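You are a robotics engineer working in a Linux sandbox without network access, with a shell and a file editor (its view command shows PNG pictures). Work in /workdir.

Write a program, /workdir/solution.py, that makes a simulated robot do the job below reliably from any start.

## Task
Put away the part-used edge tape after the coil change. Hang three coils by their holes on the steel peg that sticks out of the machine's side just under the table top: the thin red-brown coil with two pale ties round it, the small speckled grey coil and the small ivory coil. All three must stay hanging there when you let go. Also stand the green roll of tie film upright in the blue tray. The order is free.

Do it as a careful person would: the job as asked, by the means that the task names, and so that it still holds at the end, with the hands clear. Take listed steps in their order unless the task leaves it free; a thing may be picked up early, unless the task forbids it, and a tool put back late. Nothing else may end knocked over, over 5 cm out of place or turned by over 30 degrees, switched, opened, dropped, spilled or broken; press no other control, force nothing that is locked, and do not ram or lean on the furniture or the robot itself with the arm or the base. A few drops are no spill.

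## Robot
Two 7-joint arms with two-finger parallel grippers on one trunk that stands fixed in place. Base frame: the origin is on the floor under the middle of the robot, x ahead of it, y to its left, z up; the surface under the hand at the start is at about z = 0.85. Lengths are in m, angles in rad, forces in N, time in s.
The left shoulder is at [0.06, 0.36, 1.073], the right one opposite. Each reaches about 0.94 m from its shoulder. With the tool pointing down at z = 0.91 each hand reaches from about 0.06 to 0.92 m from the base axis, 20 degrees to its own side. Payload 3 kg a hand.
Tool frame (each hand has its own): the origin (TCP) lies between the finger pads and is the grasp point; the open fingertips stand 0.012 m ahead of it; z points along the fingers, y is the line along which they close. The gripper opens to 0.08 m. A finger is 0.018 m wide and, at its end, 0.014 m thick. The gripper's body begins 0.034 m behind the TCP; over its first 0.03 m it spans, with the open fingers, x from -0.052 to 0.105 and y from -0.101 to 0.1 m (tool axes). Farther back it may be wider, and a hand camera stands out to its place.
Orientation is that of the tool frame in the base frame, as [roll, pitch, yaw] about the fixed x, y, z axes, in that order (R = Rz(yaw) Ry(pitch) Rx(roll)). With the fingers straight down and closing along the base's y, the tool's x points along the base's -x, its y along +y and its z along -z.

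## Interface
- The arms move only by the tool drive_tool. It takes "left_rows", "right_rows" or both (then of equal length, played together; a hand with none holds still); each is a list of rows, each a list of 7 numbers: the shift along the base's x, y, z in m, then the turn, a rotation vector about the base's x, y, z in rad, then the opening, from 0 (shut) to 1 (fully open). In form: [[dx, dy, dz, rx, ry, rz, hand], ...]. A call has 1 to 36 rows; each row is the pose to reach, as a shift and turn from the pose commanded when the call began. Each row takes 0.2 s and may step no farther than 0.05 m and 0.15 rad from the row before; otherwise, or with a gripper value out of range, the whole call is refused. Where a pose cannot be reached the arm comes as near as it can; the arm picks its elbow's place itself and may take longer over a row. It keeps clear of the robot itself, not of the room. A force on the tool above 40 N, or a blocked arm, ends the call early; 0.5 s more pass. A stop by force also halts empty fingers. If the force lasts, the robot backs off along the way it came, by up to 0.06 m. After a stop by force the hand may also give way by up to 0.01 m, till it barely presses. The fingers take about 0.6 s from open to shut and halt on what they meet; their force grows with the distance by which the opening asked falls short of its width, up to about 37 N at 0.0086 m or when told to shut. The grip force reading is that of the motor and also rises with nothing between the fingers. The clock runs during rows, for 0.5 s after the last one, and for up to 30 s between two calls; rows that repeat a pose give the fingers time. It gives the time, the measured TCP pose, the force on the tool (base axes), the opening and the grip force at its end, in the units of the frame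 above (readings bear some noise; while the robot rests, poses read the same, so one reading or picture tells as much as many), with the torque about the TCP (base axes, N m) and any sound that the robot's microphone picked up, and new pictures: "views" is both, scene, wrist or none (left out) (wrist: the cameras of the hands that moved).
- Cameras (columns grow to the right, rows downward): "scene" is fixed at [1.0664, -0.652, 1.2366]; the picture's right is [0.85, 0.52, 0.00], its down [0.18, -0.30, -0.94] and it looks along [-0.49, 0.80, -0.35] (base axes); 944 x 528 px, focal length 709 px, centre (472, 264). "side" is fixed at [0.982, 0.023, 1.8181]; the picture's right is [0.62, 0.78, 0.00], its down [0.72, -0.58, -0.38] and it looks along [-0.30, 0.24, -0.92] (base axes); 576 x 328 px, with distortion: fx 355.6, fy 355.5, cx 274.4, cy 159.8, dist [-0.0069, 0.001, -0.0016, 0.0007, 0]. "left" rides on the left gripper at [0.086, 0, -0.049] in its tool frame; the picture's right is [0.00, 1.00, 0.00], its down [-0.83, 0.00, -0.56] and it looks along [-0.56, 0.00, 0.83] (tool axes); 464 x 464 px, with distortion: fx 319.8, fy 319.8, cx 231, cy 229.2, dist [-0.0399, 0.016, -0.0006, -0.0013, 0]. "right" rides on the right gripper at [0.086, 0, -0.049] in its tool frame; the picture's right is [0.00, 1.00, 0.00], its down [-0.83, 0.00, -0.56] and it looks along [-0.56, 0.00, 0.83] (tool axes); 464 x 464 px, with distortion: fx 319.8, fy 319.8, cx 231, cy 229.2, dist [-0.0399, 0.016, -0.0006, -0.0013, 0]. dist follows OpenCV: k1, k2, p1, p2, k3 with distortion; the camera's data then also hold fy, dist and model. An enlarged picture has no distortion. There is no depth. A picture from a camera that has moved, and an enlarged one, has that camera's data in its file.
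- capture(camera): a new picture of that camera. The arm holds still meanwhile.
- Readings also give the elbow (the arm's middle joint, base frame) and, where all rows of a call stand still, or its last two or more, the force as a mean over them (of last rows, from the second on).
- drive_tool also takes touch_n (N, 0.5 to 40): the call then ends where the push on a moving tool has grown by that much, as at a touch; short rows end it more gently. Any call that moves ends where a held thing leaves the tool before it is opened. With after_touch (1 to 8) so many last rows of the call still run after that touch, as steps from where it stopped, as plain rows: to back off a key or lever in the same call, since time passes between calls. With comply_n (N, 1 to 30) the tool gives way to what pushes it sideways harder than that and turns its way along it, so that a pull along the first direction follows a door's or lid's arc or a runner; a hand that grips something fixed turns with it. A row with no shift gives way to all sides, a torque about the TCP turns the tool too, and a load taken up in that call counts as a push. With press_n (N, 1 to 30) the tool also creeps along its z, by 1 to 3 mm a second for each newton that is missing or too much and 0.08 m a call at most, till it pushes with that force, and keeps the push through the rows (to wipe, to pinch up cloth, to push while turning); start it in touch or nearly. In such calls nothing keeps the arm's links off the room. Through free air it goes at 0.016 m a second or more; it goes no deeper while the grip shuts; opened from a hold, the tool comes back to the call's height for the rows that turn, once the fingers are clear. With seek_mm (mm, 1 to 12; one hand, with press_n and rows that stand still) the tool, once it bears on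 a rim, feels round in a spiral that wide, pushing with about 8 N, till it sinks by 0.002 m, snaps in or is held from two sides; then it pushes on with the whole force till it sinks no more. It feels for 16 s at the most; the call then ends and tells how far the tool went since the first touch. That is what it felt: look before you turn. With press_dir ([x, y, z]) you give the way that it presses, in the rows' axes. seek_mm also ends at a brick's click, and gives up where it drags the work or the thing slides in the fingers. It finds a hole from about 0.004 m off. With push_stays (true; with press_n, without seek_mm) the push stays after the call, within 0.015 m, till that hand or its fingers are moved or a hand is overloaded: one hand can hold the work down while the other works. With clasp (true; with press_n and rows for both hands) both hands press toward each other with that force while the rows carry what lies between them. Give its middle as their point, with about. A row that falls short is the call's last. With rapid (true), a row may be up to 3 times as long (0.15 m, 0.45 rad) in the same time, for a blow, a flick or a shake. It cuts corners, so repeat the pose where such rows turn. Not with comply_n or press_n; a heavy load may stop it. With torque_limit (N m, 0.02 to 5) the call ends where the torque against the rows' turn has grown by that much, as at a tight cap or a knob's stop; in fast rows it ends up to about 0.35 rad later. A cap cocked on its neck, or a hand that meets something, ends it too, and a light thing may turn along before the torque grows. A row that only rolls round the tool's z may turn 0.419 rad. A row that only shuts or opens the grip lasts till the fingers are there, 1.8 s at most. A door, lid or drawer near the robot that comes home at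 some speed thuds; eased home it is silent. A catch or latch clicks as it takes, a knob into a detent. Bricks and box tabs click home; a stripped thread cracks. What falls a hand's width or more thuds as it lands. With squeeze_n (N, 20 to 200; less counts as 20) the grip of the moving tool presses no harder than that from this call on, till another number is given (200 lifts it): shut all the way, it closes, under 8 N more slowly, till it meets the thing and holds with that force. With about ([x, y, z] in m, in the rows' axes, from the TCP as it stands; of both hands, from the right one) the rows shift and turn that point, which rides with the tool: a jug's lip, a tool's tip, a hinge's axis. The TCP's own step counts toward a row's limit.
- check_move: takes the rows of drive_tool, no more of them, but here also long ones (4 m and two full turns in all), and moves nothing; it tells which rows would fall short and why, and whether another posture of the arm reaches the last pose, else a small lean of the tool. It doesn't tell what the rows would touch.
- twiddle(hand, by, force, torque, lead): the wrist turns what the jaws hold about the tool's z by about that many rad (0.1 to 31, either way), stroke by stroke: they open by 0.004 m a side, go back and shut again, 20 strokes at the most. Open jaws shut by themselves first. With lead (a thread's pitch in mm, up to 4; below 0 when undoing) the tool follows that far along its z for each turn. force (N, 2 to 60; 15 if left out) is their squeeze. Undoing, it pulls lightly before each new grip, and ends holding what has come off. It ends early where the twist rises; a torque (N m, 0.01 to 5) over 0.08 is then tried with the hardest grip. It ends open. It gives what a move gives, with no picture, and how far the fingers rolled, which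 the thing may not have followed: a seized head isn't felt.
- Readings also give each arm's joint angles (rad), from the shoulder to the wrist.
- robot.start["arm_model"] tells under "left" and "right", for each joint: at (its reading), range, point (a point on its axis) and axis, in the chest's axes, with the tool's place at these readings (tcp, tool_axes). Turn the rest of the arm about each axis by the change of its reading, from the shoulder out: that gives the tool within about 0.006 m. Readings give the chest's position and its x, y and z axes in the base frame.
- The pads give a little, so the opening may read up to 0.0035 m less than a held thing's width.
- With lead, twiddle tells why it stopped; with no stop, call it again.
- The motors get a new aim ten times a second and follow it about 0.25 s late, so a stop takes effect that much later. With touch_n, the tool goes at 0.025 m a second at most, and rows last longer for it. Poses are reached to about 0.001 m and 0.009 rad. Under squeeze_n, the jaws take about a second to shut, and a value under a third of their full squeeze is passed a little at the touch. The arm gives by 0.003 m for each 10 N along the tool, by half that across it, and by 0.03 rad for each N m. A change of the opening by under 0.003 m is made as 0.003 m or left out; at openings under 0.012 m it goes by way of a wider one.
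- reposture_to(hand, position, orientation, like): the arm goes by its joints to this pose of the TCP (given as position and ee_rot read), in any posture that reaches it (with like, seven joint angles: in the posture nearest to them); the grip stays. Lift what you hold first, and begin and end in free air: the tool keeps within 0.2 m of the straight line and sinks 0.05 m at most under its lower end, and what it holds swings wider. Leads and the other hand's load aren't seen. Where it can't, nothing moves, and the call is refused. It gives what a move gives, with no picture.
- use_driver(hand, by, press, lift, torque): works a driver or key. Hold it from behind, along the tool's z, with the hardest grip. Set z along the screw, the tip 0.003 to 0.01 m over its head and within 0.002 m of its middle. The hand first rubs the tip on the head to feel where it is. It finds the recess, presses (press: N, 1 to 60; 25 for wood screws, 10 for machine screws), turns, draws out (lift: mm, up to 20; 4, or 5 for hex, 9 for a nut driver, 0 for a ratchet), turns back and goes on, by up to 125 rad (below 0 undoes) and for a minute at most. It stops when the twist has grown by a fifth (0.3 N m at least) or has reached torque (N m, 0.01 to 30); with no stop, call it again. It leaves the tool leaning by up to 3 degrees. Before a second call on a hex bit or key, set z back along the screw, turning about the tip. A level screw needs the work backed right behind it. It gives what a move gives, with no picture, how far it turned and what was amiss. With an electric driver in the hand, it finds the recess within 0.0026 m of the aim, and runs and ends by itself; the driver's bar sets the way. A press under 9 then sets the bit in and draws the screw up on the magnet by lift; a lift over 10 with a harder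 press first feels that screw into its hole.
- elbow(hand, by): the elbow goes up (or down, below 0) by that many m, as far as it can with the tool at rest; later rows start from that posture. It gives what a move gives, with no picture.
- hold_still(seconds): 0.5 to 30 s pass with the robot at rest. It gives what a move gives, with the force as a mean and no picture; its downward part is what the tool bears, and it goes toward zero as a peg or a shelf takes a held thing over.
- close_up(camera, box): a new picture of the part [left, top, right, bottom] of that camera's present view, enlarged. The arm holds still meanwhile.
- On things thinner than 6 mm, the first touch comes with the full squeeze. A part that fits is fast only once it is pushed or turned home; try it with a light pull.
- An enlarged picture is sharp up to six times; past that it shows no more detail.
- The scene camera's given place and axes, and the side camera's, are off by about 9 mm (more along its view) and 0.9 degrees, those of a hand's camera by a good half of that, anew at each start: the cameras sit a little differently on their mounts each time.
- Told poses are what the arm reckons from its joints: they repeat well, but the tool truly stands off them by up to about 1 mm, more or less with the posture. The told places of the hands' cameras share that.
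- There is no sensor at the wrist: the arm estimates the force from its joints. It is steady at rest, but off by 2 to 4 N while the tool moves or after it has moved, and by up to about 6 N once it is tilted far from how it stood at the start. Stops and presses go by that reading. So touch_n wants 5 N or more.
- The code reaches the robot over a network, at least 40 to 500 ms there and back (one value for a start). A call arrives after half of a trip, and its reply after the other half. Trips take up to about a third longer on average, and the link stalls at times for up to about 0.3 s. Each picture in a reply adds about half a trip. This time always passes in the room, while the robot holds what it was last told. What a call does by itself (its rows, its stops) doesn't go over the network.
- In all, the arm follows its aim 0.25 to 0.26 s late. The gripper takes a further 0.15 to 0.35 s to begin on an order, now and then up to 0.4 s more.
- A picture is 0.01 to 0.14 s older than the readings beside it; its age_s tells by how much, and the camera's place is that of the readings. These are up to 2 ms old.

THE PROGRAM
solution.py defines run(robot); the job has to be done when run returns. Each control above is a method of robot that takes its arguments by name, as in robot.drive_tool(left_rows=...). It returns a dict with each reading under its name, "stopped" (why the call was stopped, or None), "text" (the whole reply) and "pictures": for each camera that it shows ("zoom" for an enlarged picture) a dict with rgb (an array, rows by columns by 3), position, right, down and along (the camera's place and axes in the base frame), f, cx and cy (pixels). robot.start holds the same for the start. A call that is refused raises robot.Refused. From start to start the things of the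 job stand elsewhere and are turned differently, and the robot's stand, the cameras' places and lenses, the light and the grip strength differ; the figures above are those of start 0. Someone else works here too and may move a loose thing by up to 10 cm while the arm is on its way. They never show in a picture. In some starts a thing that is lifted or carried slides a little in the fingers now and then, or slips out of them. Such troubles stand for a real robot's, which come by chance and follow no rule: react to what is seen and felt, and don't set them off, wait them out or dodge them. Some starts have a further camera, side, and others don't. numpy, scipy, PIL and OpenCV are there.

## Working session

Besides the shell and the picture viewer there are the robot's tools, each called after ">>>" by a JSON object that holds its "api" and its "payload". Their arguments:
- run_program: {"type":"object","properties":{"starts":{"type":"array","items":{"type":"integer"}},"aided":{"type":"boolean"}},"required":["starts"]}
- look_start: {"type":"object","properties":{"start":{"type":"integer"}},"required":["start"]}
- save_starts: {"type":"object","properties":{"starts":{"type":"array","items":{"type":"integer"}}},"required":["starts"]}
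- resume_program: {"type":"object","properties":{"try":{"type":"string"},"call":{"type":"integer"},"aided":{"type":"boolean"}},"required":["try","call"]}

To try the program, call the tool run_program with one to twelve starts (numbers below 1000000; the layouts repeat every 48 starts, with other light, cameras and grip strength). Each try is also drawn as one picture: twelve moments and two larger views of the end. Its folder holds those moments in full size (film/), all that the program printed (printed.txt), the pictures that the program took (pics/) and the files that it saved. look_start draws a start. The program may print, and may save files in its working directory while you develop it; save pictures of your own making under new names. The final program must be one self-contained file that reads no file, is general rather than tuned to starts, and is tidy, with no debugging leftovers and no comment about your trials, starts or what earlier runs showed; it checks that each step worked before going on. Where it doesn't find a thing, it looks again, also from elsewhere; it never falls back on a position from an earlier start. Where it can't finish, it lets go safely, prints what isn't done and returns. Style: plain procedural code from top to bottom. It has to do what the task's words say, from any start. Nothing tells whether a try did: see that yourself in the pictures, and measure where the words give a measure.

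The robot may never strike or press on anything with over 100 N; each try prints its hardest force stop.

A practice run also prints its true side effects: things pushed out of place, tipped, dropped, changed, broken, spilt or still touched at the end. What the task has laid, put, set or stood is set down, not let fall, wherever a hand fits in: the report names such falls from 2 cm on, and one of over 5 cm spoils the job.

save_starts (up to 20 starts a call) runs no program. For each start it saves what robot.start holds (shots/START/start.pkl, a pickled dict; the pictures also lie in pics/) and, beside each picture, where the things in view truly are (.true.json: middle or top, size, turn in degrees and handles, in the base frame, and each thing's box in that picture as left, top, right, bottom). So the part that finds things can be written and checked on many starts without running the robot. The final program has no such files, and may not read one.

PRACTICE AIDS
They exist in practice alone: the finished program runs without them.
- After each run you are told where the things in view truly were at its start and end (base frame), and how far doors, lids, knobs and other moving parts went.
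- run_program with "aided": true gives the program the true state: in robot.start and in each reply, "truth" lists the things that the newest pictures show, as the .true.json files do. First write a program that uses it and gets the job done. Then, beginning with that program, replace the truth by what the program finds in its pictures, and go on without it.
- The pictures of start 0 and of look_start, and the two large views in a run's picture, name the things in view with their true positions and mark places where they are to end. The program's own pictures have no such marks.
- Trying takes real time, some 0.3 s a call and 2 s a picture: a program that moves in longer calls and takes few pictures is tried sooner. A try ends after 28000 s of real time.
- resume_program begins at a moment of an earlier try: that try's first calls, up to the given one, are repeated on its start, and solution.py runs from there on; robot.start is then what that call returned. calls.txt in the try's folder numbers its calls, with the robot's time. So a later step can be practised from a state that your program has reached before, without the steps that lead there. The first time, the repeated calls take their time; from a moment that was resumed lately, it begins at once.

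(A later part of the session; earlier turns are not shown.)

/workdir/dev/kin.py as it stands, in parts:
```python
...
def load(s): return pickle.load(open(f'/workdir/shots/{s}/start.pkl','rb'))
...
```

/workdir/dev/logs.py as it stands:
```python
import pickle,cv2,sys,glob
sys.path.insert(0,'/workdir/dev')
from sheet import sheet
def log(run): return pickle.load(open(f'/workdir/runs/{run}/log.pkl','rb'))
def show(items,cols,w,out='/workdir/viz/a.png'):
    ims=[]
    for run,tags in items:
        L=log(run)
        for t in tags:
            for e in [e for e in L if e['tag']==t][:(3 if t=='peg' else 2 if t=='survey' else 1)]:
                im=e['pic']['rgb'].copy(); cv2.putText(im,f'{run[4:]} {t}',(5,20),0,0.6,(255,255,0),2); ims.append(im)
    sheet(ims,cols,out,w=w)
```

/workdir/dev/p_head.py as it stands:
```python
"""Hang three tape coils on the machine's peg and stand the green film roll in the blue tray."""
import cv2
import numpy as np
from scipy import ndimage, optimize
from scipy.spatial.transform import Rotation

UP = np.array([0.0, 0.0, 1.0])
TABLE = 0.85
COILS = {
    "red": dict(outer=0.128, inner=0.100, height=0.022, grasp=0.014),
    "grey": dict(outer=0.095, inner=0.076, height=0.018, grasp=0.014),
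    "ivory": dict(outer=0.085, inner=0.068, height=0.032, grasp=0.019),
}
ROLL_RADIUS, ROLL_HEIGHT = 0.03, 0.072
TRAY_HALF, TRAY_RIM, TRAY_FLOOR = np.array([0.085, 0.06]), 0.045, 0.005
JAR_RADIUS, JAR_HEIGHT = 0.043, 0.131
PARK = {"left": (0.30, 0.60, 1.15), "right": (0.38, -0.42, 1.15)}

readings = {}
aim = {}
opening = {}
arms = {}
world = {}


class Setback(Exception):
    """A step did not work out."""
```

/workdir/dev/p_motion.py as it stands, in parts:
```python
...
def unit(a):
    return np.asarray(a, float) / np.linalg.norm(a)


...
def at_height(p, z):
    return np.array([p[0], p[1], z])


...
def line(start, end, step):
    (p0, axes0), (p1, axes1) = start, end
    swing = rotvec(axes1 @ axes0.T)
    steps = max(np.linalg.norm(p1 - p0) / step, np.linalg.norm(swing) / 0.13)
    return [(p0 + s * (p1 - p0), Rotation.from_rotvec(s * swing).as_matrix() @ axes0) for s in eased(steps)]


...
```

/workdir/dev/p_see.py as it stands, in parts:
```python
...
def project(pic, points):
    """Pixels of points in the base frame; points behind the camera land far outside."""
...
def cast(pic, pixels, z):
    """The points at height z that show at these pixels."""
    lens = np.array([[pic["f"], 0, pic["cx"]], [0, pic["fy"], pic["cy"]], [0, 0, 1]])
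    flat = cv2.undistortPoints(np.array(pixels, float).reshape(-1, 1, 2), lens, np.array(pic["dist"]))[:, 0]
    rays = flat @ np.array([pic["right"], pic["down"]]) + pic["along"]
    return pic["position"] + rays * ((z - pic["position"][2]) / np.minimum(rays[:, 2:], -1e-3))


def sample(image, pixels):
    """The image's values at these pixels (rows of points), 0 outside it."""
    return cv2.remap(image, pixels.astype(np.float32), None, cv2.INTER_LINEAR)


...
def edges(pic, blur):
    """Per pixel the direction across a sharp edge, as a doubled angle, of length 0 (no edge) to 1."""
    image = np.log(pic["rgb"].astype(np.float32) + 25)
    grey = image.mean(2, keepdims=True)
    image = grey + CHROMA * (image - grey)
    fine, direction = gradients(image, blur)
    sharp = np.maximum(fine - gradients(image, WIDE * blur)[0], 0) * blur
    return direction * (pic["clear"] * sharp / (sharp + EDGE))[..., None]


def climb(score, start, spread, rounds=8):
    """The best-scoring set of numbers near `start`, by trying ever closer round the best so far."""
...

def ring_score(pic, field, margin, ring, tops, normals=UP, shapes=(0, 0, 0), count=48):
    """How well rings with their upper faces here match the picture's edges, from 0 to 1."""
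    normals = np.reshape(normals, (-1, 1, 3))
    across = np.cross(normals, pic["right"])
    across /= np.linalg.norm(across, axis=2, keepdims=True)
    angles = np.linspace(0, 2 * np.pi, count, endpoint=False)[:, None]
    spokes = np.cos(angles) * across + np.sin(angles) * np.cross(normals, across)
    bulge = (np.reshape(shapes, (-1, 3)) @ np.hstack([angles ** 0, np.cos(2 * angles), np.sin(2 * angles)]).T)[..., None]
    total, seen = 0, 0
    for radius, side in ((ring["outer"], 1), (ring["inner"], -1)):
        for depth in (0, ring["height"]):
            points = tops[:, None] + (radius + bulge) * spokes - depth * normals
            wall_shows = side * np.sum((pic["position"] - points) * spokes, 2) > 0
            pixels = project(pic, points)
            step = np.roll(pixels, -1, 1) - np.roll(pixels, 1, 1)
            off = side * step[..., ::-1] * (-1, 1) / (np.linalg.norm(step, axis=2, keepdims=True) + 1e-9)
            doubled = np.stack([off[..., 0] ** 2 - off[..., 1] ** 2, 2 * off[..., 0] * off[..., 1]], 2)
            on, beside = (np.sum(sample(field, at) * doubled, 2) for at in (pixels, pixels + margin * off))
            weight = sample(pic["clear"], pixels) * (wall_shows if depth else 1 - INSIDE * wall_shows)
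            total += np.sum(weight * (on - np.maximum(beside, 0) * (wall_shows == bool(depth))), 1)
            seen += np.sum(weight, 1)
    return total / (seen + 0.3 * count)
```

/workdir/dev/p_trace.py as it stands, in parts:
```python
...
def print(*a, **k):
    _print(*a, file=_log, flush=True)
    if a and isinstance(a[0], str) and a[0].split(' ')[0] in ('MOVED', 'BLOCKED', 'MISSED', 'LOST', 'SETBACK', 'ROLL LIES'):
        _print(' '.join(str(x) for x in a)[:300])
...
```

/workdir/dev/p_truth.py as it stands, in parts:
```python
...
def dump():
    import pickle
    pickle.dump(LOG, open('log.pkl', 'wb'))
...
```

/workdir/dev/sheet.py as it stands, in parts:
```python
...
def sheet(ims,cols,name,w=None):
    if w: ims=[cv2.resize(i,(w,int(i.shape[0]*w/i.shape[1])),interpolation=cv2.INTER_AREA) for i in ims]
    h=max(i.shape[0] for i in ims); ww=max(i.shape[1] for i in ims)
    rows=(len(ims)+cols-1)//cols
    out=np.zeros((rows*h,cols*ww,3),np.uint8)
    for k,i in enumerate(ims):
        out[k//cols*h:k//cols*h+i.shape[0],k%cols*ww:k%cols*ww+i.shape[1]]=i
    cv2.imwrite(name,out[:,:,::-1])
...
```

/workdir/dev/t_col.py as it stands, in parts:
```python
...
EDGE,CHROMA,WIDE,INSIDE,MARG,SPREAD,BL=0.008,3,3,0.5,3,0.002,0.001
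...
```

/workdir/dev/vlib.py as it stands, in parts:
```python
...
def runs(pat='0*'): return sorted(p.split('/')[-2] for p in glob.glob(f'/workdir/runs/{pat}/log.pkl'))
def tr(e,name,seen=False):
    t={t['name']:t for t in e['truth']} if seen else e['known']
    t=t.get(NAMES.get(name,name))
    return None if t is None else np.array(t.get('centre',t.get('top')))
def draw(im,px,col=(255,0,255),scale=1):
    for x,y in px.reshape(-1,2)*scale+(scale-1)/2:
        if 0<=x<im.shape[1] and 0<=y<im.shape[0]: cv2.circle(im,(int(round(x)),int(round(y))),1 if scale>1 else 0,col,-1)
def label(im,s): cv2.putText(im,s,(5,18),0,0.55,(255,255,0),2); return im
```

View /workdir/start0/pics/000_scene.png

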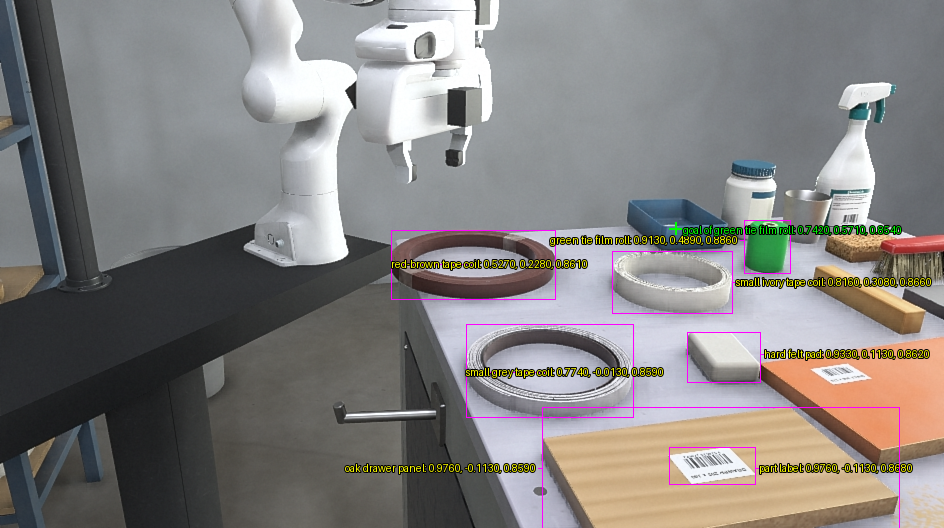

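```bash
cd /workdir && cat dev/sheet.py && python3 -c "
import sys; sys.path.insert(0,'dev')
from logs import *
show([('009_start0',['survey','peg','far']),('009_start13',['survey','peg','far']),('009_start5',['survey','peg','far'])],6,310)
L=log('009_start0'); print([e['tag'] for e in L]); print(L[0]['pic'].keys())
" && cat dev/t_ring.py && cat shots/0/pics/000_scene.true.json | head -c 4000
```

```text
import pickle,sys,numpy as np,cv2
def sheet(ims,cols,name,w=None):
    if w: ims=[cv2.resize(i,(w,int(i.shape[0]*w/i.shape[1])),interpolation=cv2.INTER_AREA) for i in ims]
    h=max(i.shape[0] for i in ims); ww=max(i.shape[1] for i in ims)
    rows=(len(ims)+cols-1)//cols
    out=np.zeros((rows*h,cols*ww,3),np.uint8)
    for k,i in enumerate(ims):
        out[k//cols*h:k//cols*h+i.shape[0],k%cols*ww:k%cols*ww+i.shape[1]]=i
    cv2.imwrite(name,out[:,:,::-1])
if __name__=='__main__':
    cam=sys.argv[1]; a,b=int(sys.argv[2]),int(sys.argv[3])
    ims=[]
    for s in range(a,b):
        st=pickle.load(open(f'shots/{s}/start.pkl','rb'))
        im=st['pictures'][cam]['rgb'].copy()
        cv2.putText(im,str(s),(10,40),0,1.3,(255,255,0),3)
        ims.append(im)
    sheet(ims,int(sys.argv[4]),sys.argv[6],int(sys.argv[5]))
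['survey', 'survey', 'peg', 'peg', 'peg', 'hover red', 'low red', 'gripped red', 'top red', 'pre red', 'down red', 'front red', 'above red', 'hover grey', 'low grey', 'gripped grey', 'top grey', 'pre grey', 'down grey', 'front grey', 'above grey', 'hover ivory', 'low ivory', 'gripped ivory', 'staged ivory', 'hover ivory', 'low ivory', 'gripped ivory', 'top ivory', 'pre ivory', 'down ivory', 'front ivory', 'above ivory', 'far', 'hover roll', 'low roll']
dict_keys(['position', 'right', 'down', 'along', 'f', 'cx', 'cy', 'fy', 'dist', 'model', 'age_s', 'rgb'])
exec(open('dev/vlib.py').read())
EDGE,CHROMA,WIDE,INSIDE,MARG,SPREAD,OVAL,BL=[float(x) for x in sys.argv[1:9]]
LOOK={'red':dict(outer=.1275,inner=.0995,height=.022),'grey':dict(outer=.0935,inner=.0745,height=.018),'ivory':dict(outer=.084,inner=.069,height=.032)}
def fit(pic,k,top):
    px=pic['f']/((pic['position'][2]-top[2])/0.83)
    blur=max(1.0,BL*px); F=edges(pic,blur)
    sp=max(1.0,SPREAD*px); G=cv2.GaussianBlur(F,(0,0),sp)
    best,sc=climb(lambda t:ring_score(pic,G,MARG*sp,k,top+np.c_[t,0*t[:,0]],count=32),[0,0],0.02,6)
    if OVAL:
        best,sc=climb(lambda t:ring_score(pic,F,3*blur,k,top+np.c_[t[:,:2],0*t[:,0]],UP,t[:,2:])-OVAL*np.sum(t[:,2:]**2,1)*1e6,np.r_[best,0,0,0],0.004,6)
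    return top+np.r_[best[:2],0],sc
res=[]
for run in runs()[3::2]:
    for e in log(run):
        tag=e['tag'].split()[0]
        if tag not in('survey','hover','low') or 'roll' in e['tag']: continue
        pic=e['pic']
        for n,k in LOOK.items():
            if tag!='survey' and n not in e['tag']: continue
            C=tr(e,n,True)
            if C is None or C[2]<0.8: continue
            top=at_height(C,TABLE+k['height'])
            a=np.linspace(0,2*np.pi,40); c=np.c_[np.cos(a),np.sin(a),0*a]
            vis=sample(pic['clear'],project(pic,top+k['outer']*c)[None]).mean()
            if vis<(0.7 if tag=='survey' else 0.15): continue
            got,sc=fit(pic,k,top)
            other=0
            if n!='red':
                kk=LOOK['grey' if n=='ivory' else 'ivory']
                other=fit(pic,kk,at_height(top,TABLE+kk['height']))[1]
            res.append(dict(run=run,hand=e['hand'],tag=tag,n=n,pic=pic,top=top,got=got,sc=sc,other=other))
def mounted(pic,m):
    A=np.column_stack([pic['right'],pic['down'],pic['along']]); B=A@Rotation.from_rotvec(m[3:]).as_matrix()
    return dict(pic,position=pic['position']+A@m[:3],right=B[:,0],down=B[:,1],along=B[:,2])
for key in {(r['run'],r['hand']) for r in res}:
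    g=[r for r in res if (r['run'],r['hand'])==key]
    def f(m): return np.array([(cast(mounted(r['pic'],m),project(r['pic'],r['got']),r['top'][2])[0]-r['top'])[:2] for r in g])
    m=optimize.least_squares(lambda m:np.r_[f(m).ravel()/0.0015,m[:3]/0.003,m[3:]/0.006],np.zeros(6),loss='soft_l1').x
    for r,x in zip(g,f(m)): r['err']=1000*np.r_[x,0]@r['pic']['tool'][1]
for tag in ('survey','hover','low'):
  for n in LOOK:
    v=[r for r in res if r['tag']==tag and r['n']==n]
    err=np.array([x['err'][:2] for x in v]); sc=np.array([x['sc'] for x in v]); o=np.array([x['other'] for x in v])
    print('%-7s%-6s n=%2d'%(tag,n,len(v)),'rms',np.sqrt((err**2).mean(0)).round(1),'max',np.abs(err).max(0).round(1),'score min %.2f med %.2f'%(sc.min(),np.median(sc)),'min lead %.2f'%((sc-o).min()))
{"time_s": 0.0, "things": [{"name": "red-brown tape coil", "centre": [0.527, 0.228, 0.861], "size": [0.256, 0.256, 0.022], "yaw": 130.0, "tilt": 0, "foot_top_z": [0.85, 0.872], "box": [391, 230, 555, 299]}, {"name": "coil peg", "top": [0.578, -0.059, 0.757], "size": [0.014, 0.11], "yaw": -45.0}, {"name": "small grey tape coil", "centre": [0.774, -0.013, 0.859], "size": [0.19, 0.19, 0.018], "yaw": -23.0, "tilt": 0, "foot_top_z": [0.85, 0.868], "box": [466, 324, 633, 417]}, {"name": "small ivory tape coil", "centre": [0.816, 0.308, 0.866], "size": [0.17, 0.17, 0.032], "yaw": 122.0, "tilt": 0, "foot_top_z": [0.85, 0.882], "box": [612, 251, 732, 313]}, {"name": "green tie film roll", "centre": [0.913, 0.489, 0.886], "size": [0.061, 0.058, 0.072], "yaw": -65.0, "tilt": 0, "foot_top_z": [0.85, 0.922], "box": [744, 220, 790, 273]}, {"name": "offcut tray", "top": [0.742, 0.571, 0.854], "size": [0.164, 0.114], "yaw": 130.0}, {"name": "hard felt pad", "centre": [0.933, 0.113, 0.862], "size": [0.085, 0.055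, 0.025], "yaw": -55.0, "tilt": 0, "foot_top_z": [0.85, 0.875], "box": [687, 332, 760, 382]}, {"name": "part label", "centre": [0.976, -0.113, 0.868], "size": [0.06, 0.04, 0.0], "yaw": -135.0, "tilt": 0, "foot_top_z": [0.868, 0.869], "box": [669, 447, 755, 484]}, {"name": "oak drawer panel", "centre": [0.976, -0.113, 0.859], "size": [0.26, 0.14, 0.018], "yaw": -135.0, "tilt": 0, "foot_top_z": [0.85, 0.868], "box": [542, 407, 899, 528]}]}
```

View /workdir/viz/a.png

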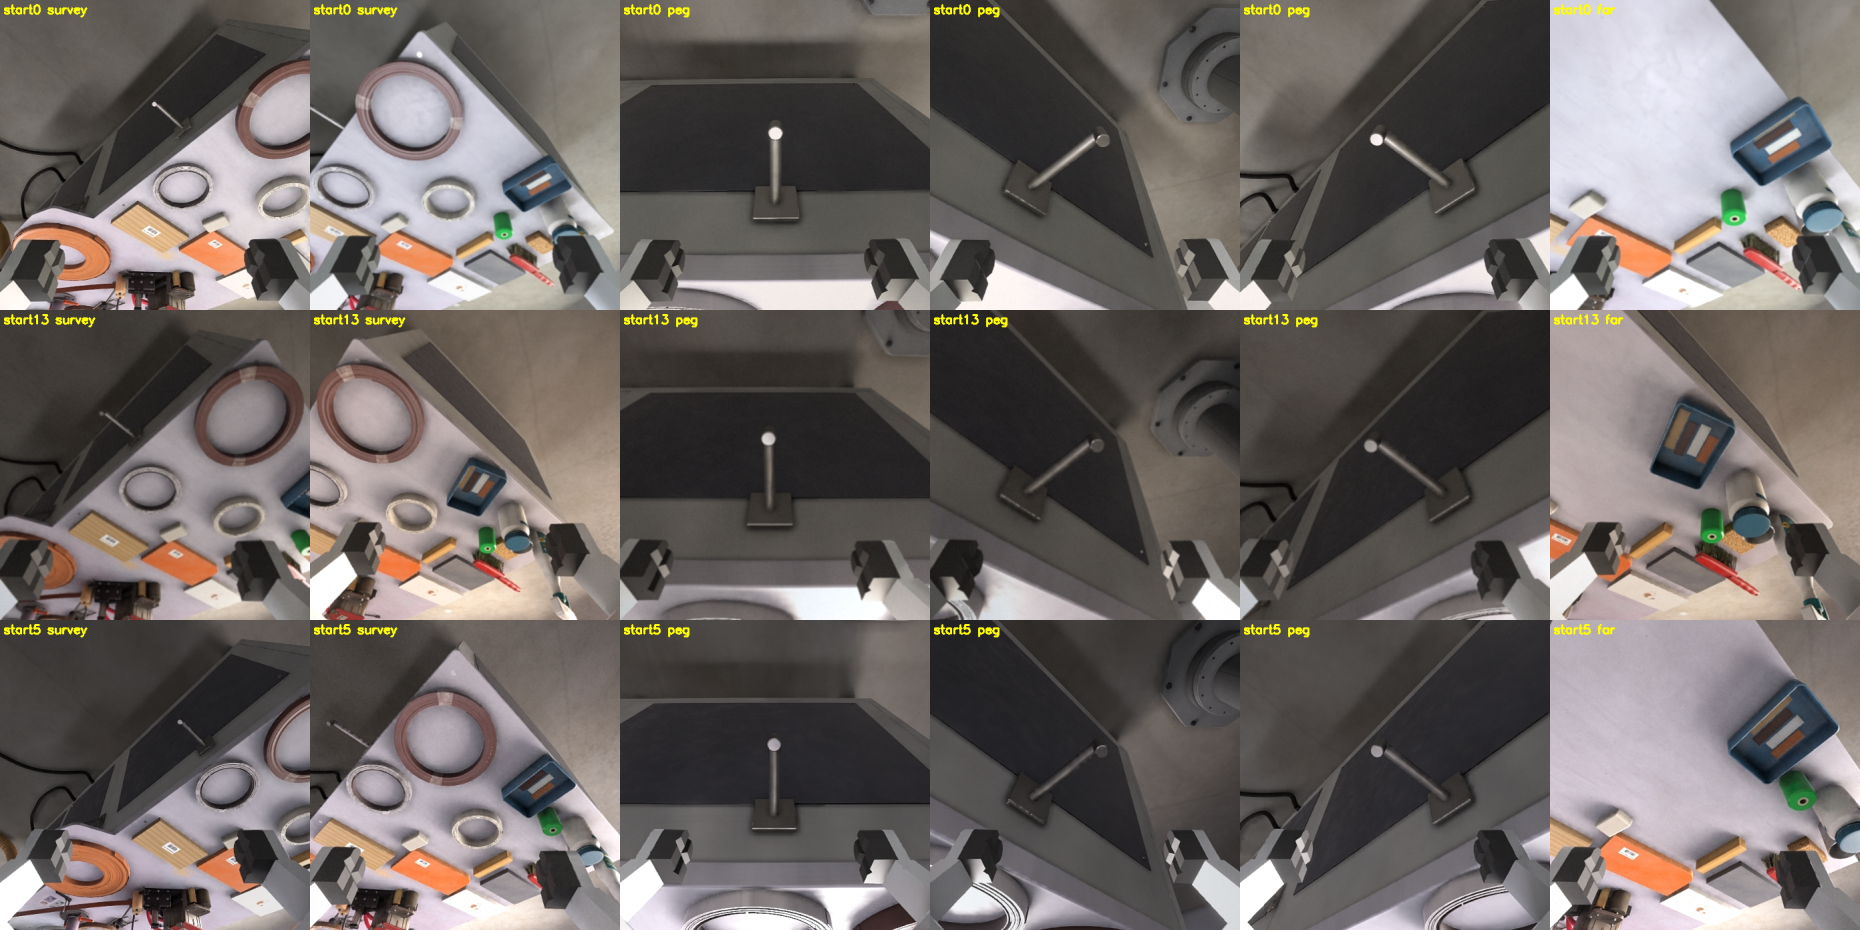

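```bash
cd /workdir && cat dev/t_col.py | head -40; python3 - <<'E'
import re
s=open('dev/p_see.py').read()
i=s.index('def ring_score'); 
s=s[:i]
s=s.replace('grey + CHROMA * (image - grey)','grey + 3 * (image - grey)').replace('WIDE * blur','3 * blur').replace('sharp + EDGE','sharp + 0.008')
s+='''def edge_match(field, pixels, margin=0.0):
    """How well the edges follow outlines (rows of pixels), at each pixel or that far to its side."""
    step = np.gradient(pixels, axis=1)
    off = step[..., ::-1] * (-1, 1) / (np.linalg.norm(step, axis=2, keepdims=True) + 1e-9)
    doubled = np.stack([off[..., 0] ** 2 - off[..., 1] ** 2, 2 * off[..., 0] * off[..., 1]], 2)
    return np.sum(sample(field, pixels + margin * off) * doubled, 2)


def circle(count):
    angles = np.linspace(0, 2 * np.pi, count, endpoint=False)
    return np.column_stack([np.cos(angles), np.sin(angles), 0 * angles])


def grid(centre, half, step):
    """Points round `centre` at its height, in rows and columns."""
    x, y = np.meshgrid(*[np.arange(-half, half + 1e-6, step)] * 2)
    return centre + np.stack([x, y, 0 * x], -1)


def log_colours(pic):
    return np.log(cv2.GaussianBlur(pic["rgb"], (0, 0), 0.8).astype(np.float32) + 10)


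# ---------------------------------------------------------------- finding the coils

def ring_score(pic, field, margin, ring, tops):
    """How well level rings with their upper faces here match the picture's edges, from 0 to 1."""
    spokes = circle(32)
    total, seen = 0, 0
    for radius, side in ((ring["outer"], 1), (ring["inner"], -1)):
        for depth in (0, ring["height"]):
            points = tops[:, None] + radius * spokes - depth * UP
            wall_shows = side * np.sum((pic["position"] - points) * spokes, 2) > 0
            pixels = project(pic, points)
            on, beside = edge_match(field, pixels), np.maximum(edge_match(field, pixels, side * margin), 0)
            weight = sample(pic["clear"], pixels) * (wall_shows if depth else 1 - 0.5 * wall_shows)
            total += np.sum(weight * (on - beside * (wall_shows == bool(depth))), 1)
            seen += np.sum(weight, 1)
    return total / (seen + 10)
'''
open('dev/p_see.py','w').write(s)
h=open('dev/p_head.py').read()
h=h.replace('outer=0.128, inner=0.100','outer=0.1275, inner=0.0995').replace('outer=0.095, inner=0.076','outer=0.0935, inner=0.0745').replace('outer=0.085, inner=0.068','outer=0.084, inner=0.069')
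open('dev/p_head.py','w').write(h)
E
cat > dev/t_find.py <<'E'
exec(open('dev/vlib.py').read())
def cands(pic,name,near,half):
    ring=COILS[name]; z=TABLE+ring['height']
    scale=0.83*pic['f']/(pic['position'][2]-z); spread=max(1,.002*scale)
    field=cv2.GaussianBlur(edges(pic,max(1,.001*scale)),(0,0),spread)
    score=lambda tops: ring_score(pic,field,3*spread,ring,tops)
    tops=grid(at_height(near,z),half,.006)
    sc=np.array([score(row) for row in tops])
    peaks=np.argwhere(sc==ndimage.maximum_filter(sc,9))
    peaks=sorted(peaks,key=lambda i:-sc[tuple(i)])[:5]
    out=[]
    L=log_colours(pic)
    for i in peaks:
        b,s=climb(lambda t:score(np.c_[t,np.full(len(t),z)]),tops[tuple(i)][:2],.006,4)
        top=np.r_[b,z]; mid=(ring['outer']+ring['inner'])/2
        def col(r,dz=0,f=np.median):
            px=project(pic,top+r*circle(64)-dz*UP)[None]; ok=sample(pic['clear'],px)[0]>.5
            return (f(sample(L,px)[0][ok],axis=0) if ok.any() else np.zeros(3)),ok.mean()
        face,vis=col(mid); hole,_=col(ring['inner']-.025,ring['height'])
        rim=min(col(ring['inner']+d)[0].mean() for d in (-.002,0,.002))
        out.append(dict(top=top,s=s,grid=sc[tuple(i)],vis=vis,red=(face-hole)[0]-(face-hole)[1],br=(face-hole).mean(),rim=rim-face.mean(),hole=hole.mean()-np.percentile(L.mean(2),90)))
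    return out
res=[]; t0=time.time(); n=0
for run in runs()[int(sys.argv[1])::2]:
    for e in log(run):
        tag=e['tag'].split()[0]
        if tag not in('survey','hover','low') or 'roll' in e['tag']: continue
        pic=e['pic']
        for name in COILS:
            if tag!='survey' and name not in e['tag']: continue
            near=cast(pic,[[232,200]],TABLE)[0] if tag=='survey' else cast(pic,[[232,232]],TABLE)[0]
            n+=1
            for c in cands(pic,name,near,.36 if tag=='survey' else .15):
                d={k:np.linalg.norm((tr(e,k)-c['top'])[:2]) for k in COILS if tr(e,k) is not None}; k=min(d,key=d.get)
                c.update(run=run,tag=tag,hand=e['hand'],name=name,on=k if d[k]<.022 else None,d=d[k]); res.append(c)
pickle.dump(res,open(f'/tmp/find{sys.argv[1]}.pkl','wb')); print((time.time()-t0)/n)
E
export OMP_NUM_THREADS=1; python3 dev/t_find.py 0 & python3 dev/t_find.py 1; wait
python3 - <<'E'
import pickle,numpy as np
np.set_printoptions(precision=2,suppress=True,linewidth=200)
R=pickle.load(open('/tmp/find0.pkl','rb'))+pickle.load(open('/tmp/find1.pkl','rb'))
for tag in('survey','hover','low'):
  for n in('red','grey','ivory'):
    for kind in('true','other','none'):
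        v=[r for r in R if r['tag']==tag and r['name']==n and (('true' if r['on']==n else 'other') if r['on'] else 'none')==kind and r['s']>.12]
        if not v: continue
        f=lambda k:np.percentile([r[k] for r in v],[0,10,50,90,100])
        print('%-6s %-5s %-5s %3d'%(tag,n,kind,len(v)),'s',f('s'),'vis',f('vis')[::2],'red',f('red')[::2],'rim',f('rim')[::2],'hole',f('hole')[::2])
E
```

```text
exec(open('dev/vlib.py').read())
EDGE,CHROMA,WIDE,INSIDE,MARG,SPREAD,BL=0.008,3,3,0.5,3,0.002,0.001
LOOK={'red':dict(outer=.1275,inner=.0995,height=.022),'grey':dict(outer=.0935,inner=.0745,height=.018),'ivory':dict(outer=.084,inner=.069,height=.032)}
a=np.linspace(0,2*np.pi,48); c=np.c_[np.cos(a),np.sin(a),0*a]
def colour(pic,pts):
    px=project(pic,pts)[None]; ok=sample(pic['clear'],px)[0]>0.9
    return np.median(np.log(sample(pic['rgb'],px)[0][ok]+10.),0)
res={}
for run in runs():
    for e in log(run):
        tag=e['tag'].split()[0]
        if tag not in('survey','hover','low') or 'roll' in e['tag']: continue
        pic=e['pic']
        for n,k in LOOK.items():
            if tag!='survey' and n not in e['tag']: continue
            C=tr(e,n,True)
            if C is None or C[2]<0.8: continue
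            top=at_height(C,TABLE+k['height'])
            vis=sample(pic['clear'],project(pic,top+k['outer']*c)[None]).mean()
            if vis<(0.6 if tag=='survey' else 0.15): continue
            px=pic['f']/((pic['position'][2]-top[2])/0.83)
            blur=max(1.0,BL*px); F=edges(pic,blur); sp=max(1.0,SPREAD*px); G=cv2.GaussianBlur(F,(0,0),sp)
            best,sc=climb(lambda t:ring_score(pic,G,MARG*sp,k,top+np.c_[t,0*t[:,0]],count=32),[0,0],0.02,6)
            top=top+np.r_[best,0]
            face=colour(pic,top+(k['outer']+k['inner'])/2*c); hole=colour(pic,at_height(top,TABLE)+0.6*k['inner']*c)
            inner=colour(pic,top+(k['inner']+0.001)*c)
            d=face-hole
            res.setdefault((tag,n),[]).append([d[0]-d[1],d[1]-d[2],d[0]-d[2],d.mean(),(inner-face).mean()])
for key,v in sorted(res.items()):
    v=np.array(v); print('%-7s%-6s'%key,' '.join('%s %.2f..%.2f'%(n,v[:,i].min(),v[:,i].max()) for i,n in enumerate(['r-g','g-b','r-b','lum','rim'])))
0.30762363692461436
0.29986548078232916
survey red   true   27 s [0.31 0.41 0.48 0.51 0.52] vis [0.61 1.   1.  ] red [0.13 0.22 0.26] rim [-0.3  -0.13  0.04] hole [-0.34 -0.19 -0.07]
survey red   none    4 s [0.12 0.12 0.12 0.13 0.13] vis [0.58 0.78 1.  ] red [-0.   -0.    0.02] rim [-0.05  0.    0.03] hole [-0.36 -0.24 -0.03]
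survey grey  true   28 s [0.19 0.3  0.36 0.41 0.43] vis [0.7 1.  1. ] red [-0.    0.01  0.02] rim [-0.77 -0.6   0.07] hole [-0.3  -0.12 -0.04]
survey grey  other  30 s [0.12 0.14 0.17 0.21 0.24] vis [0.34 1.   1.  ] red [-0.01  0.    0.11] rim [-0.13  0.03  0.26] hole [-0.48 -0.18 -0.01]
survey grey  none   40 s [0.12 0.13 0.15 0.21 0.24] vis [0.17 1.   1.  ] red [-0.02  0.03  0.22] rim [-0.34  0.06  0.27] hole [-5.33 -0.15  0.  ]
survey ivory true   26 s [0.22 0.27 0.33 0.35 0.36] vis [0.3 1.  1. ] red [-0.01 -0.    0.01] rim [-0.36 -0.26 -0.12] hole [-0.36 -0.22 -0.11]
survey ivory other  29 s [0.13 0.24 0.26 0.3  0.3 ] vis [0.72 1.   1.  ] red [0.   0.01 0.16] rim [-0.62 -0.26  0.11] hole [-0.3  -0.11 -0.02]
survey ivory none   17 s [0.12 0.12 0.14 0.19 0.26] vis [0.17 0.86 1.  ] red [-0.14  0.01  0.2 ] rim [-0.5   0.05  0.6 ] hole [-5.18 -0.13 -0.06]
hover  red   true   22 s [0.13 0.26 0.33 0.36 0.36] vis [0.5  0.59 0.61] red [0.13 0.28 0.32] rim [-0.28 -0.    0.16] hole [-0.68 -0.08 -0.04]
hover  red   none    1 s [0.14 0.14 0.14 0.14 0.14] vis [0.5 0.5 0.5] red [-0. -0. -0.] rim [-0.12 -0.12 -0.12] hole [-0.09 -0.09 -0.09]
hover  grey  true   20 s [0.29 0.31 0.37 0.41 0.42] vis [0.72 0.77 0.83] red [-0.    0.01  0.01] rim [-1.04 -0.86 -0.65] hole [-0.14 -0.09 -0.05]
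hover  ivory true   36 s [0.18 0.2  0.3  0.35 0.37] vis [0.77 0.8  0.88] red [-0.01  0.01  0.03] rim [-0.46 -0.22  0.09] hole [-0.43 -0.27 -0.07]
low    red   true   21 s [0.18 0.23 0.28 0.3  0.3 ] vis [0.08 0.31 0.33] red [0.25 0.29 0.31] rim [-4.6  -0.    0.04] hole [-5.26 -0.07  0.01]
low    red   none    3 s [0.12 0.13 0.16 0.16 0.16] vis [0.2  0.42 0.44] red [-0.22 -0.12  0.11] rim [-0.07  0.18  0.2 ] hole [-0.91 -0.64 -0.54]
low    grey  true   20 s [0.17 0.3  0.35 0.38 0.39] vis [0.03 0.34 0.38] red [-0.01  0.01  0.02] rim [-1.26 -1.06 -0.34] hole [-0.31 -0.13  0.01]
low    grey  none    7 s [0.12 0.12 0.13 0.15 0.15] vis [0.17 0.23 0.3 ] red [-0.08 -0.01  0.04] rim [-0.35 -0.07  0.16] hole [-5.2  -1.09 -0.95]
low    ivory true   36 s [0.21 0.27 0.31 0.36 0.37] vis [0.09 0.36 0.41] red [-0.01  0.01  0.04] rim [-0.38 -0.11  0.21] hole [-0.39 -0.24 -0.09]
low    ivory none    4 s [0.12 0.12 0.13 0.13 0.13] vis [0.   0.04 0.09] red [-0.07 -0.01  0.01] rim [-5.27 -0.28  0.  ] hole [-5.44 -0.2   0.03]
```

```bash
cd /workdir && cat > dev/t_find2.py <<'E'
exec(open('dev/vlib.py').read())
R=pickle.load(open('/tmp/find0.pkl','rb'))+pickle.load(open('/tmp/find1.pkl','rb'))
bad=[r for r in R if (r['on']==r['name'] and .1<r['s']<.215 and r['tag']!='low') or (r['on'] is None and r['s']>.2)]
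ims=[]
for r in bad[:18]:
    es=[e for e in log(r['run']) if e['tag'].split()[0]==r['tag'] and e['hand']==r['hand'] and (r['tag']=='survey' or r['name'] in e['tag'])]
    k=COILS[r['name']]
    e=min(es,key=lambda e:np.linalg.norm((tr(e,r['name'])-r['top'])[:2]))
    im=e['pic']['rgb'].copy()
    for rad in(k['outer'],k['inner']): draw(im,project(e['pic'],r['top']+rad*circle(120)))
    ims.append(label(im,f"{r['run'][4:]} {r['tag']} {r['name']} {r['on']} s{r['s']:.2f} d{r['d']*1000:.0f}"))
print(len(bad)); sheet(ims,6,'viz/a.png',w=320)
E
python3 dev/t_find2.py
```

```text
18
```

View /workdir/viz/a.png

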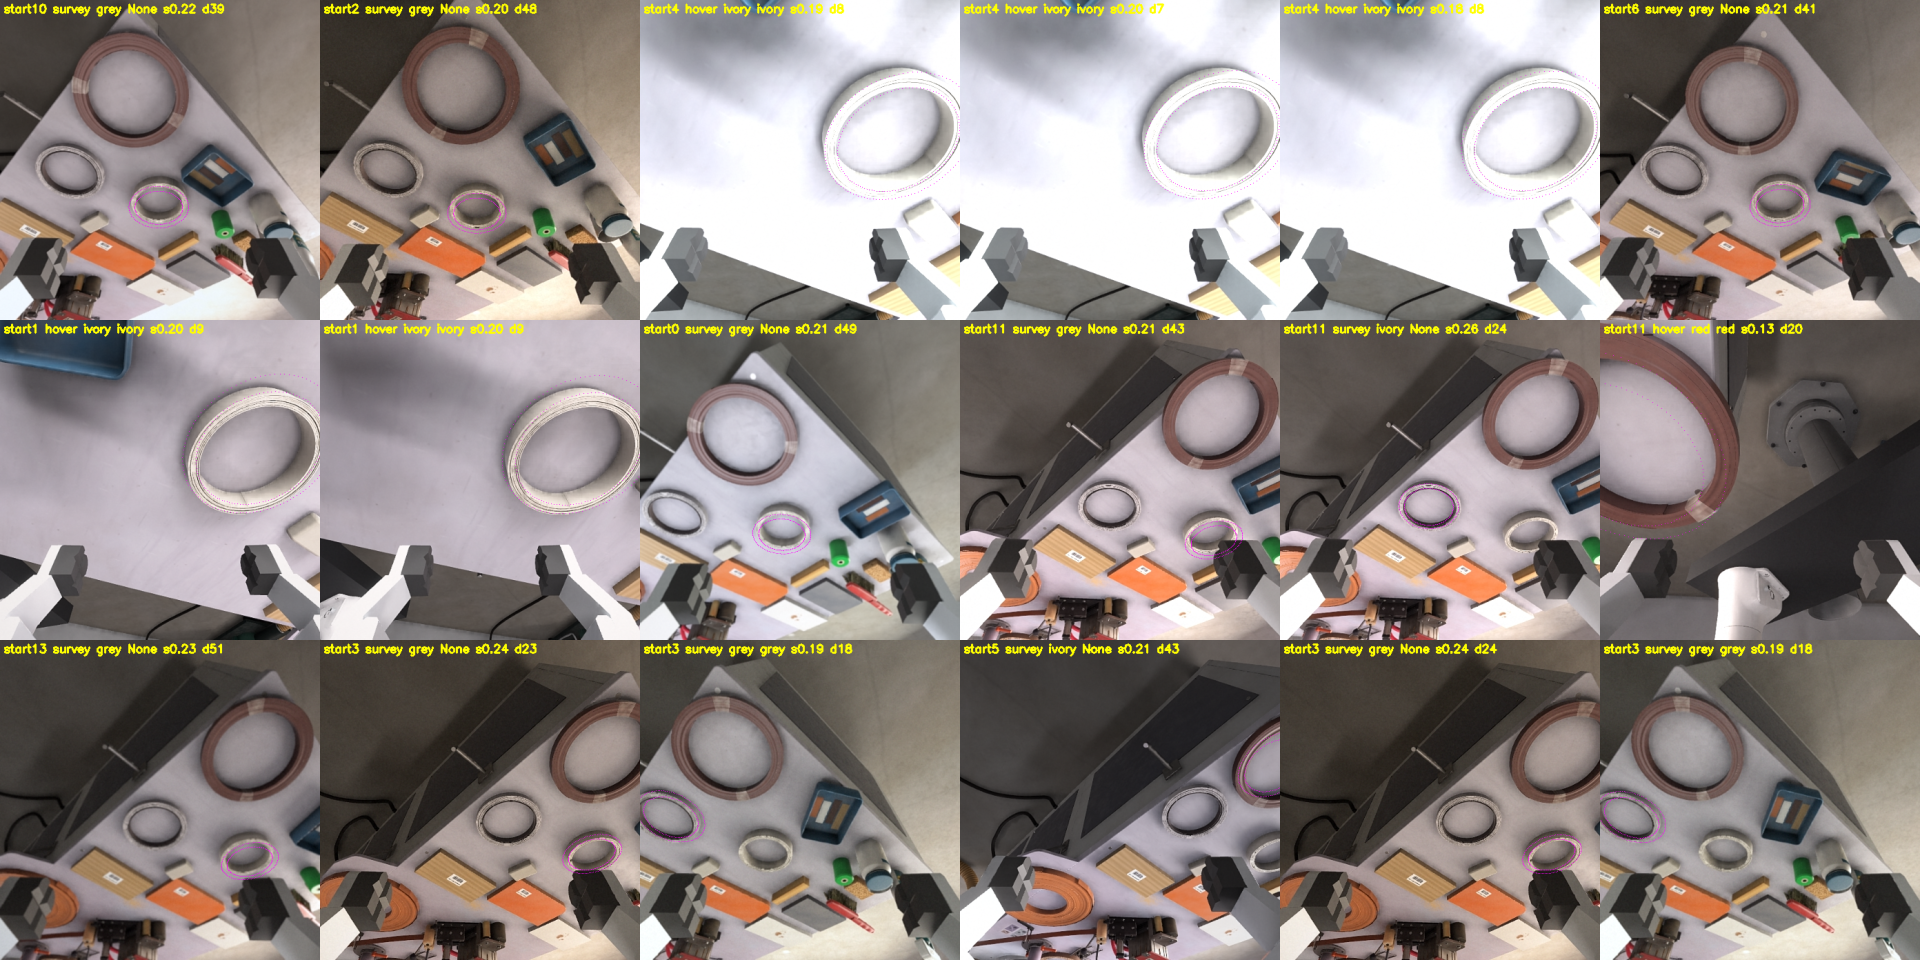

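```bash
cd /workdir && cat >> dev/p_see.py <<'E'


def ring_colour(pic, colours, centre, radius):
    pixels = project(pic, centre + radius * circle(64))[None]
    shown = sample(pic["clear"], pixels)[0] > 0.99
    return np.median(sample(colours, pixels)[0][shown], 0) if shown.sum() > 3 else np.zeros(3)


def colour_credit(pic, colours, name, top):
    """What a ring's colours add to its score: only one coil is red, and only the grey one has a dark core."""
    ring = COILS[name]
    face = ring_colour(pic, colours, top, (ring["outer"] + ring["inner"]) / 2)
    tint = face - ring_colour(pic, colours, at_height(top, TABLE), ring["inner"] - 0.02)
    if (tint[0] - tint[1] > 0.08) != (name == "red"):
        return -1
    core = min(ring_colour(pic, colours, top, ring["inner"] + d).mean() for d in (-0.002, 0, 0.002))
    return np.clip(0.15 * (face.mean() - core - 0.35), -0.05, 0.05) if name == "grey" else 0


def find_coils(pic, near, half):
    """The centres of the coils that lie on the table in this picture, within `half` of `near`."""
    scale = 0.83 * pic["f"] / (pic["position"][2] - TABLE - 0.025)
    spread = max(1.0, 0.002 * scale)
    field = cv2.GaussianBlur(edges(pic, max(1.0, 0.001 * scale)), (0, 0), spread)
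    colours, rings = log_colours(pic), []
    for name, ring in COILS.items():
        def score(tops):
            return ring_score(pic, field, 3 * spread, ring, tops)
        tops = grid(at_height(near, TABLE + ring["height"]), half, 0.006)
        scores = np.array([score(row) for row in tops])
        peaks = scores == ndimage.maximum_filter(scores, 7)
        for start in tops[peaks][np.argsort(-scores[peaks])[:5]]:
            top, fit = climb(score, start, np.array([0.006, 0.006, 0]), 4)
            rings.append((fit + colour_credit(pic, colours, name, top), name, at_height(top, TABLE)))
    found = {}
    for fit, name, centre in sorted(rings, key=lambda ring: -ring[0]):
        if fit > 0.16 and name not in found and all(np.linalg.norm(centre - other) > 0.07 for other in found.values()):
            found[name] = centre
    return found


# ---------------------------------------------------------------- finding the peg

def table_edges(pic):
    """The straight edges between the pale table top and the dark room: a point and the way inward."""
    points = grid(cast(pic, [[pic["cx"], pic["cy"]]], TABLE)[0], 0.45, 0.003)
    pixels = project(pic, points)
    shown = ndimage.minimum_filter(sample(pic["clear"], pixels), 5) > 0.99
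    slope = np.dstack(np.gradient(sample(log_colours(pic).mean(2), pixels))[::-1])[shown]
    points, lines = points[shown], []
    for inward in circle(360):
        steps = np.round(points @ inward / 0.003).astype(int)
        contrast = np.convolve(np.bincount(steps - steps.min(), slope @ inward[:2]), np.ones(3), "same")
        on_line = points[steps == steps.min() + np.argmax(contrast)]
        lines.append((contrast.max(), on_line.mean(0), inward))
    contrasts = np.array([line[0] for line in lines])
    peaks = np.flatnonzero(contrasts == ndimage.maximum_filter1d(contrasts, 61, mode="wrap"))
    return [lines[i][1:] for i in peaks[np.argsort(-contrasts[peaks])[:2]]]


def find_rod(pic):
    """A bright rod that sticks out under an edge of the table: its middle and the way inward; else None."""
    brightness, rods = log_colours(pic).mean(2), []
    for point, inward in table_edges(pic):
        side = np.cross(UP, inward)
        middles = point - PEG_DEPTH * UP - 0.06 * inward + np.arange(-0.5, 0.5, 0.002)[:, None] * side
        points = middles[:, None] + np.linspace(-0.06, 0.05, 23)[:, None] * inward
        lanes = [project(pic, points + s * side) for s in (0, -0.012, 0.012)]
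        on, left, right = (sample(brightness, lane) for lane in lanes)
        shown = np.min([sample(pic["clear"], lane) for lane in lanes], 0) > 0.99
        ridge = np.median(shown * (on - np.maximum(left, right)), 1)
        rods.append((ridge.max(), middles[np.argmax(ridge)], inward))
    ridge, middle, inward = max(rods, key=lambda rod: rod[0])
    return (middle, inward) if ridge > 0.12 else None


def peg_score(pic, field, middles, inward):
    """How well pegs with these middles match the picture's edges: the rod's flanks and the top of its stud."""
    along = peg_axis(inward)
    up = np.cross(along, np.cross(UP, inward))
    flank = PEG_RADIUS * unit(np.cross(along, pic["position"] - middles[0]))
    rod = middles[:, None] - PEG_RADIUS * up + np.linspace(-0.04, 0.04, 12)[:, None] * along
    disc = middles[:, None] - STUD_OUT * along + STUD_HEIGHT * up + STUD_RADIUS * circle(24)
    return sum(edge_match(field, project(pic, outline)).mean(1) * weight
               for outline, weight in ((rod + flank, 0.25), (rod - flank, 0.25), (disc, 0.5)))


def peg_axis(inward):
    return np.cos(PEG_RISE) * inward - np.sin(PEG_RISE) * UP


def fit_peg(pics, guess, inward):
    """The middle of the rod's upper side from several pictures, and how well it matches them."""
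    middle = guess
    for blur, spread in ((4, 0.03), (2, 0.008), (1, 0.003)):
        fields = [cv2.GaussianBlur(edges(pic, 1.0), (0, 0), blur) for pic in pics]

        def score(middles):
            return np.mean([peg_score(pic, field, middles, inward) for pic, field in zip(pics, fields)], 0)
        fits = [climb(score, middle + spread * way, spread, 6) for way in np.vstack([np.eye(3), -np.eye(3)]) / 2]
        middle, fit = max(fits, key=lambda found: found[1])
    return middle, fit
E
python3 - <<'E'
h=open('/workdir/dev/p_head.py').read()
h=h.replace('ROLL_RADIUS,','PEG_DEPTH, PEG_RADIUS, PEG_RISE = 0.093, 0.007, np.radians(5)\nSTUD_OUT, STUD_HEIGHT, STUD_RADIUS = 0.056, 0.015, 0.007\nROLL_RADIUS,',1)
open('/workdir/dev/p_head.py','w').write(h)
E
cat > dev/t_peg.py <<'E'
exec(open('dev/vlib.py').read())
u=unit([1,1,0]); v=np.cross(UP,u); M=np.array([u,v,UP])
ims=[]
for run in runs():
    L=log(run); P=tr(L[0],'peg'); t=time.time()
    r=find_rod(L[0]['pic']); r2=find_rod(L[1]['pic'])
    pics=[e['pic'] for e in L if e['tag']=='peg']
    if r is None: print(run,'no rod'); continue
    m,fit=fit_peg(pics,r[0],r[1])
    print(run,1000*M@(r[0]-P),'ang %.1f'%np.degrees(np.arcsin(r[1]@v)),None if r2 is None else (1000*M@(r2[0]-P)).round(),(1000*M@(m-P)).round(1),'%.2f %.1fs'%(fit,time.time()-t))
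    for pic in pics:
        al=peg_axis(r[1]); up=np.cross(al,np.cross(UP,r[1])); fl=PEG_RADIUS*unit(np.cross(al,pic['position']-m))
        rod=m-PEG_RADIUS*up+np.linspace(-.04,.04,12)[:,None]*al
        pts=np.vstack([rod+fl,rod-fl,m-STUD_OUT*al+STUD_HEIGHT*up+STUD_RADIUS*circle(16)])
        im=cv2.resize(pic['rgb'],None,fx=2,fy=2); draw(im,project(pic,pts),scale=2)
        c=(2*project(pic,m-.02*u)).astype(int); ims.append(im[c[1]-110:c[1]+100,c[0]-105:c[0]+105])
sheet(ims[:45],9,'viz/a.png')
E
python3 dev/t_peg.py
```

```text
007_start1 [ 3.381 -5.431 -0.   ] ang -1.0 None [-4.6 -2.2  6.5] 0.49 0.9s
008_start1 [ 3.368 -6.269 -0.   ] ang -1.0 None [-4.7 -2.2  6.6] 0.48 0.9s
008_start7 [13.293 -5.228 -0.   ] ang -0.0 [ 5. -7. -0.] [-2.4 -1.   8. ] 0.49 0.9s
009_start0 [-33.537   0.078  -0.   ] ang 0.0 [ 8. -8. -0.] [17.3  1.6  3. ] 0.31 0.9s
009_start10 [ 1.051 -2.858 -0.   ] ang -1.0 [ 2. -1. -0.] [-5.5 -5.4  1.4] 0.40 0.9s
009_start11 [ 2.258  5.895 -0.   ] ang -1.0 None [ -8.5   2.1 -10.6] 0.44 0.9s
009_start12 [-59.842  -8.052   0.   ] ang 0.0 [ 1.  2. -0.] [ 8.9 -3.3  8.6] 0.30 0.9s
009_start13 [ 2.294 -4.29   0.   ] ang -0.0 None [-5.4 -5.5 -1.5] 0.38 0.9s
009_start2 [-46.085  -2.217  -0.   ] ang -1.0 [ 5. -7. -0.] [-5.9  0.5  9.1] 0.41 0.9s
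009_start3 [ 9.338 -2.627 -0.   ] ang 1.0 None [-6.5  0.6 -0.3] 0.56 0.9s
009_start4 [-1.946  0.477 -0.   ] ang -0.0 None [-6.6 -0.1 -4.1] 0.53 0.9s
009_start5 [-63.139   4.486  -0.   ] ang 0.0 [ 6.  4. -0.] [  8.3  -4.1 -19.8] 0.29 0.9s
009_start6 [15.652  1.347 -0.   ] ang -0.0 [ 7. -3. -0.] [-4.7  5.4  5.8] 0.30 0.9s
009_start8 [ 7.924 -4.248 -0.   ] ang -0.0 [-1. -1. -0.] [-3.7  1.5  3. ] 0.40 0.9s
009_start9 [-62.867  -3.384  -0.   ] ang 0.0 [ 3.  1. -0.] [7.8 2.3 8. ] 0.32 0.9s
010_start3 [ 9.361 -4.12  -0.   ] ang 1.0 None [-6.5  0.6 -0.1] 0.56 0.9s
010_start51 [-41.147  -4.272  -0.   ] ang -0.0 None [-6.3 -2.6  0.1] 0.41 0.9s
```

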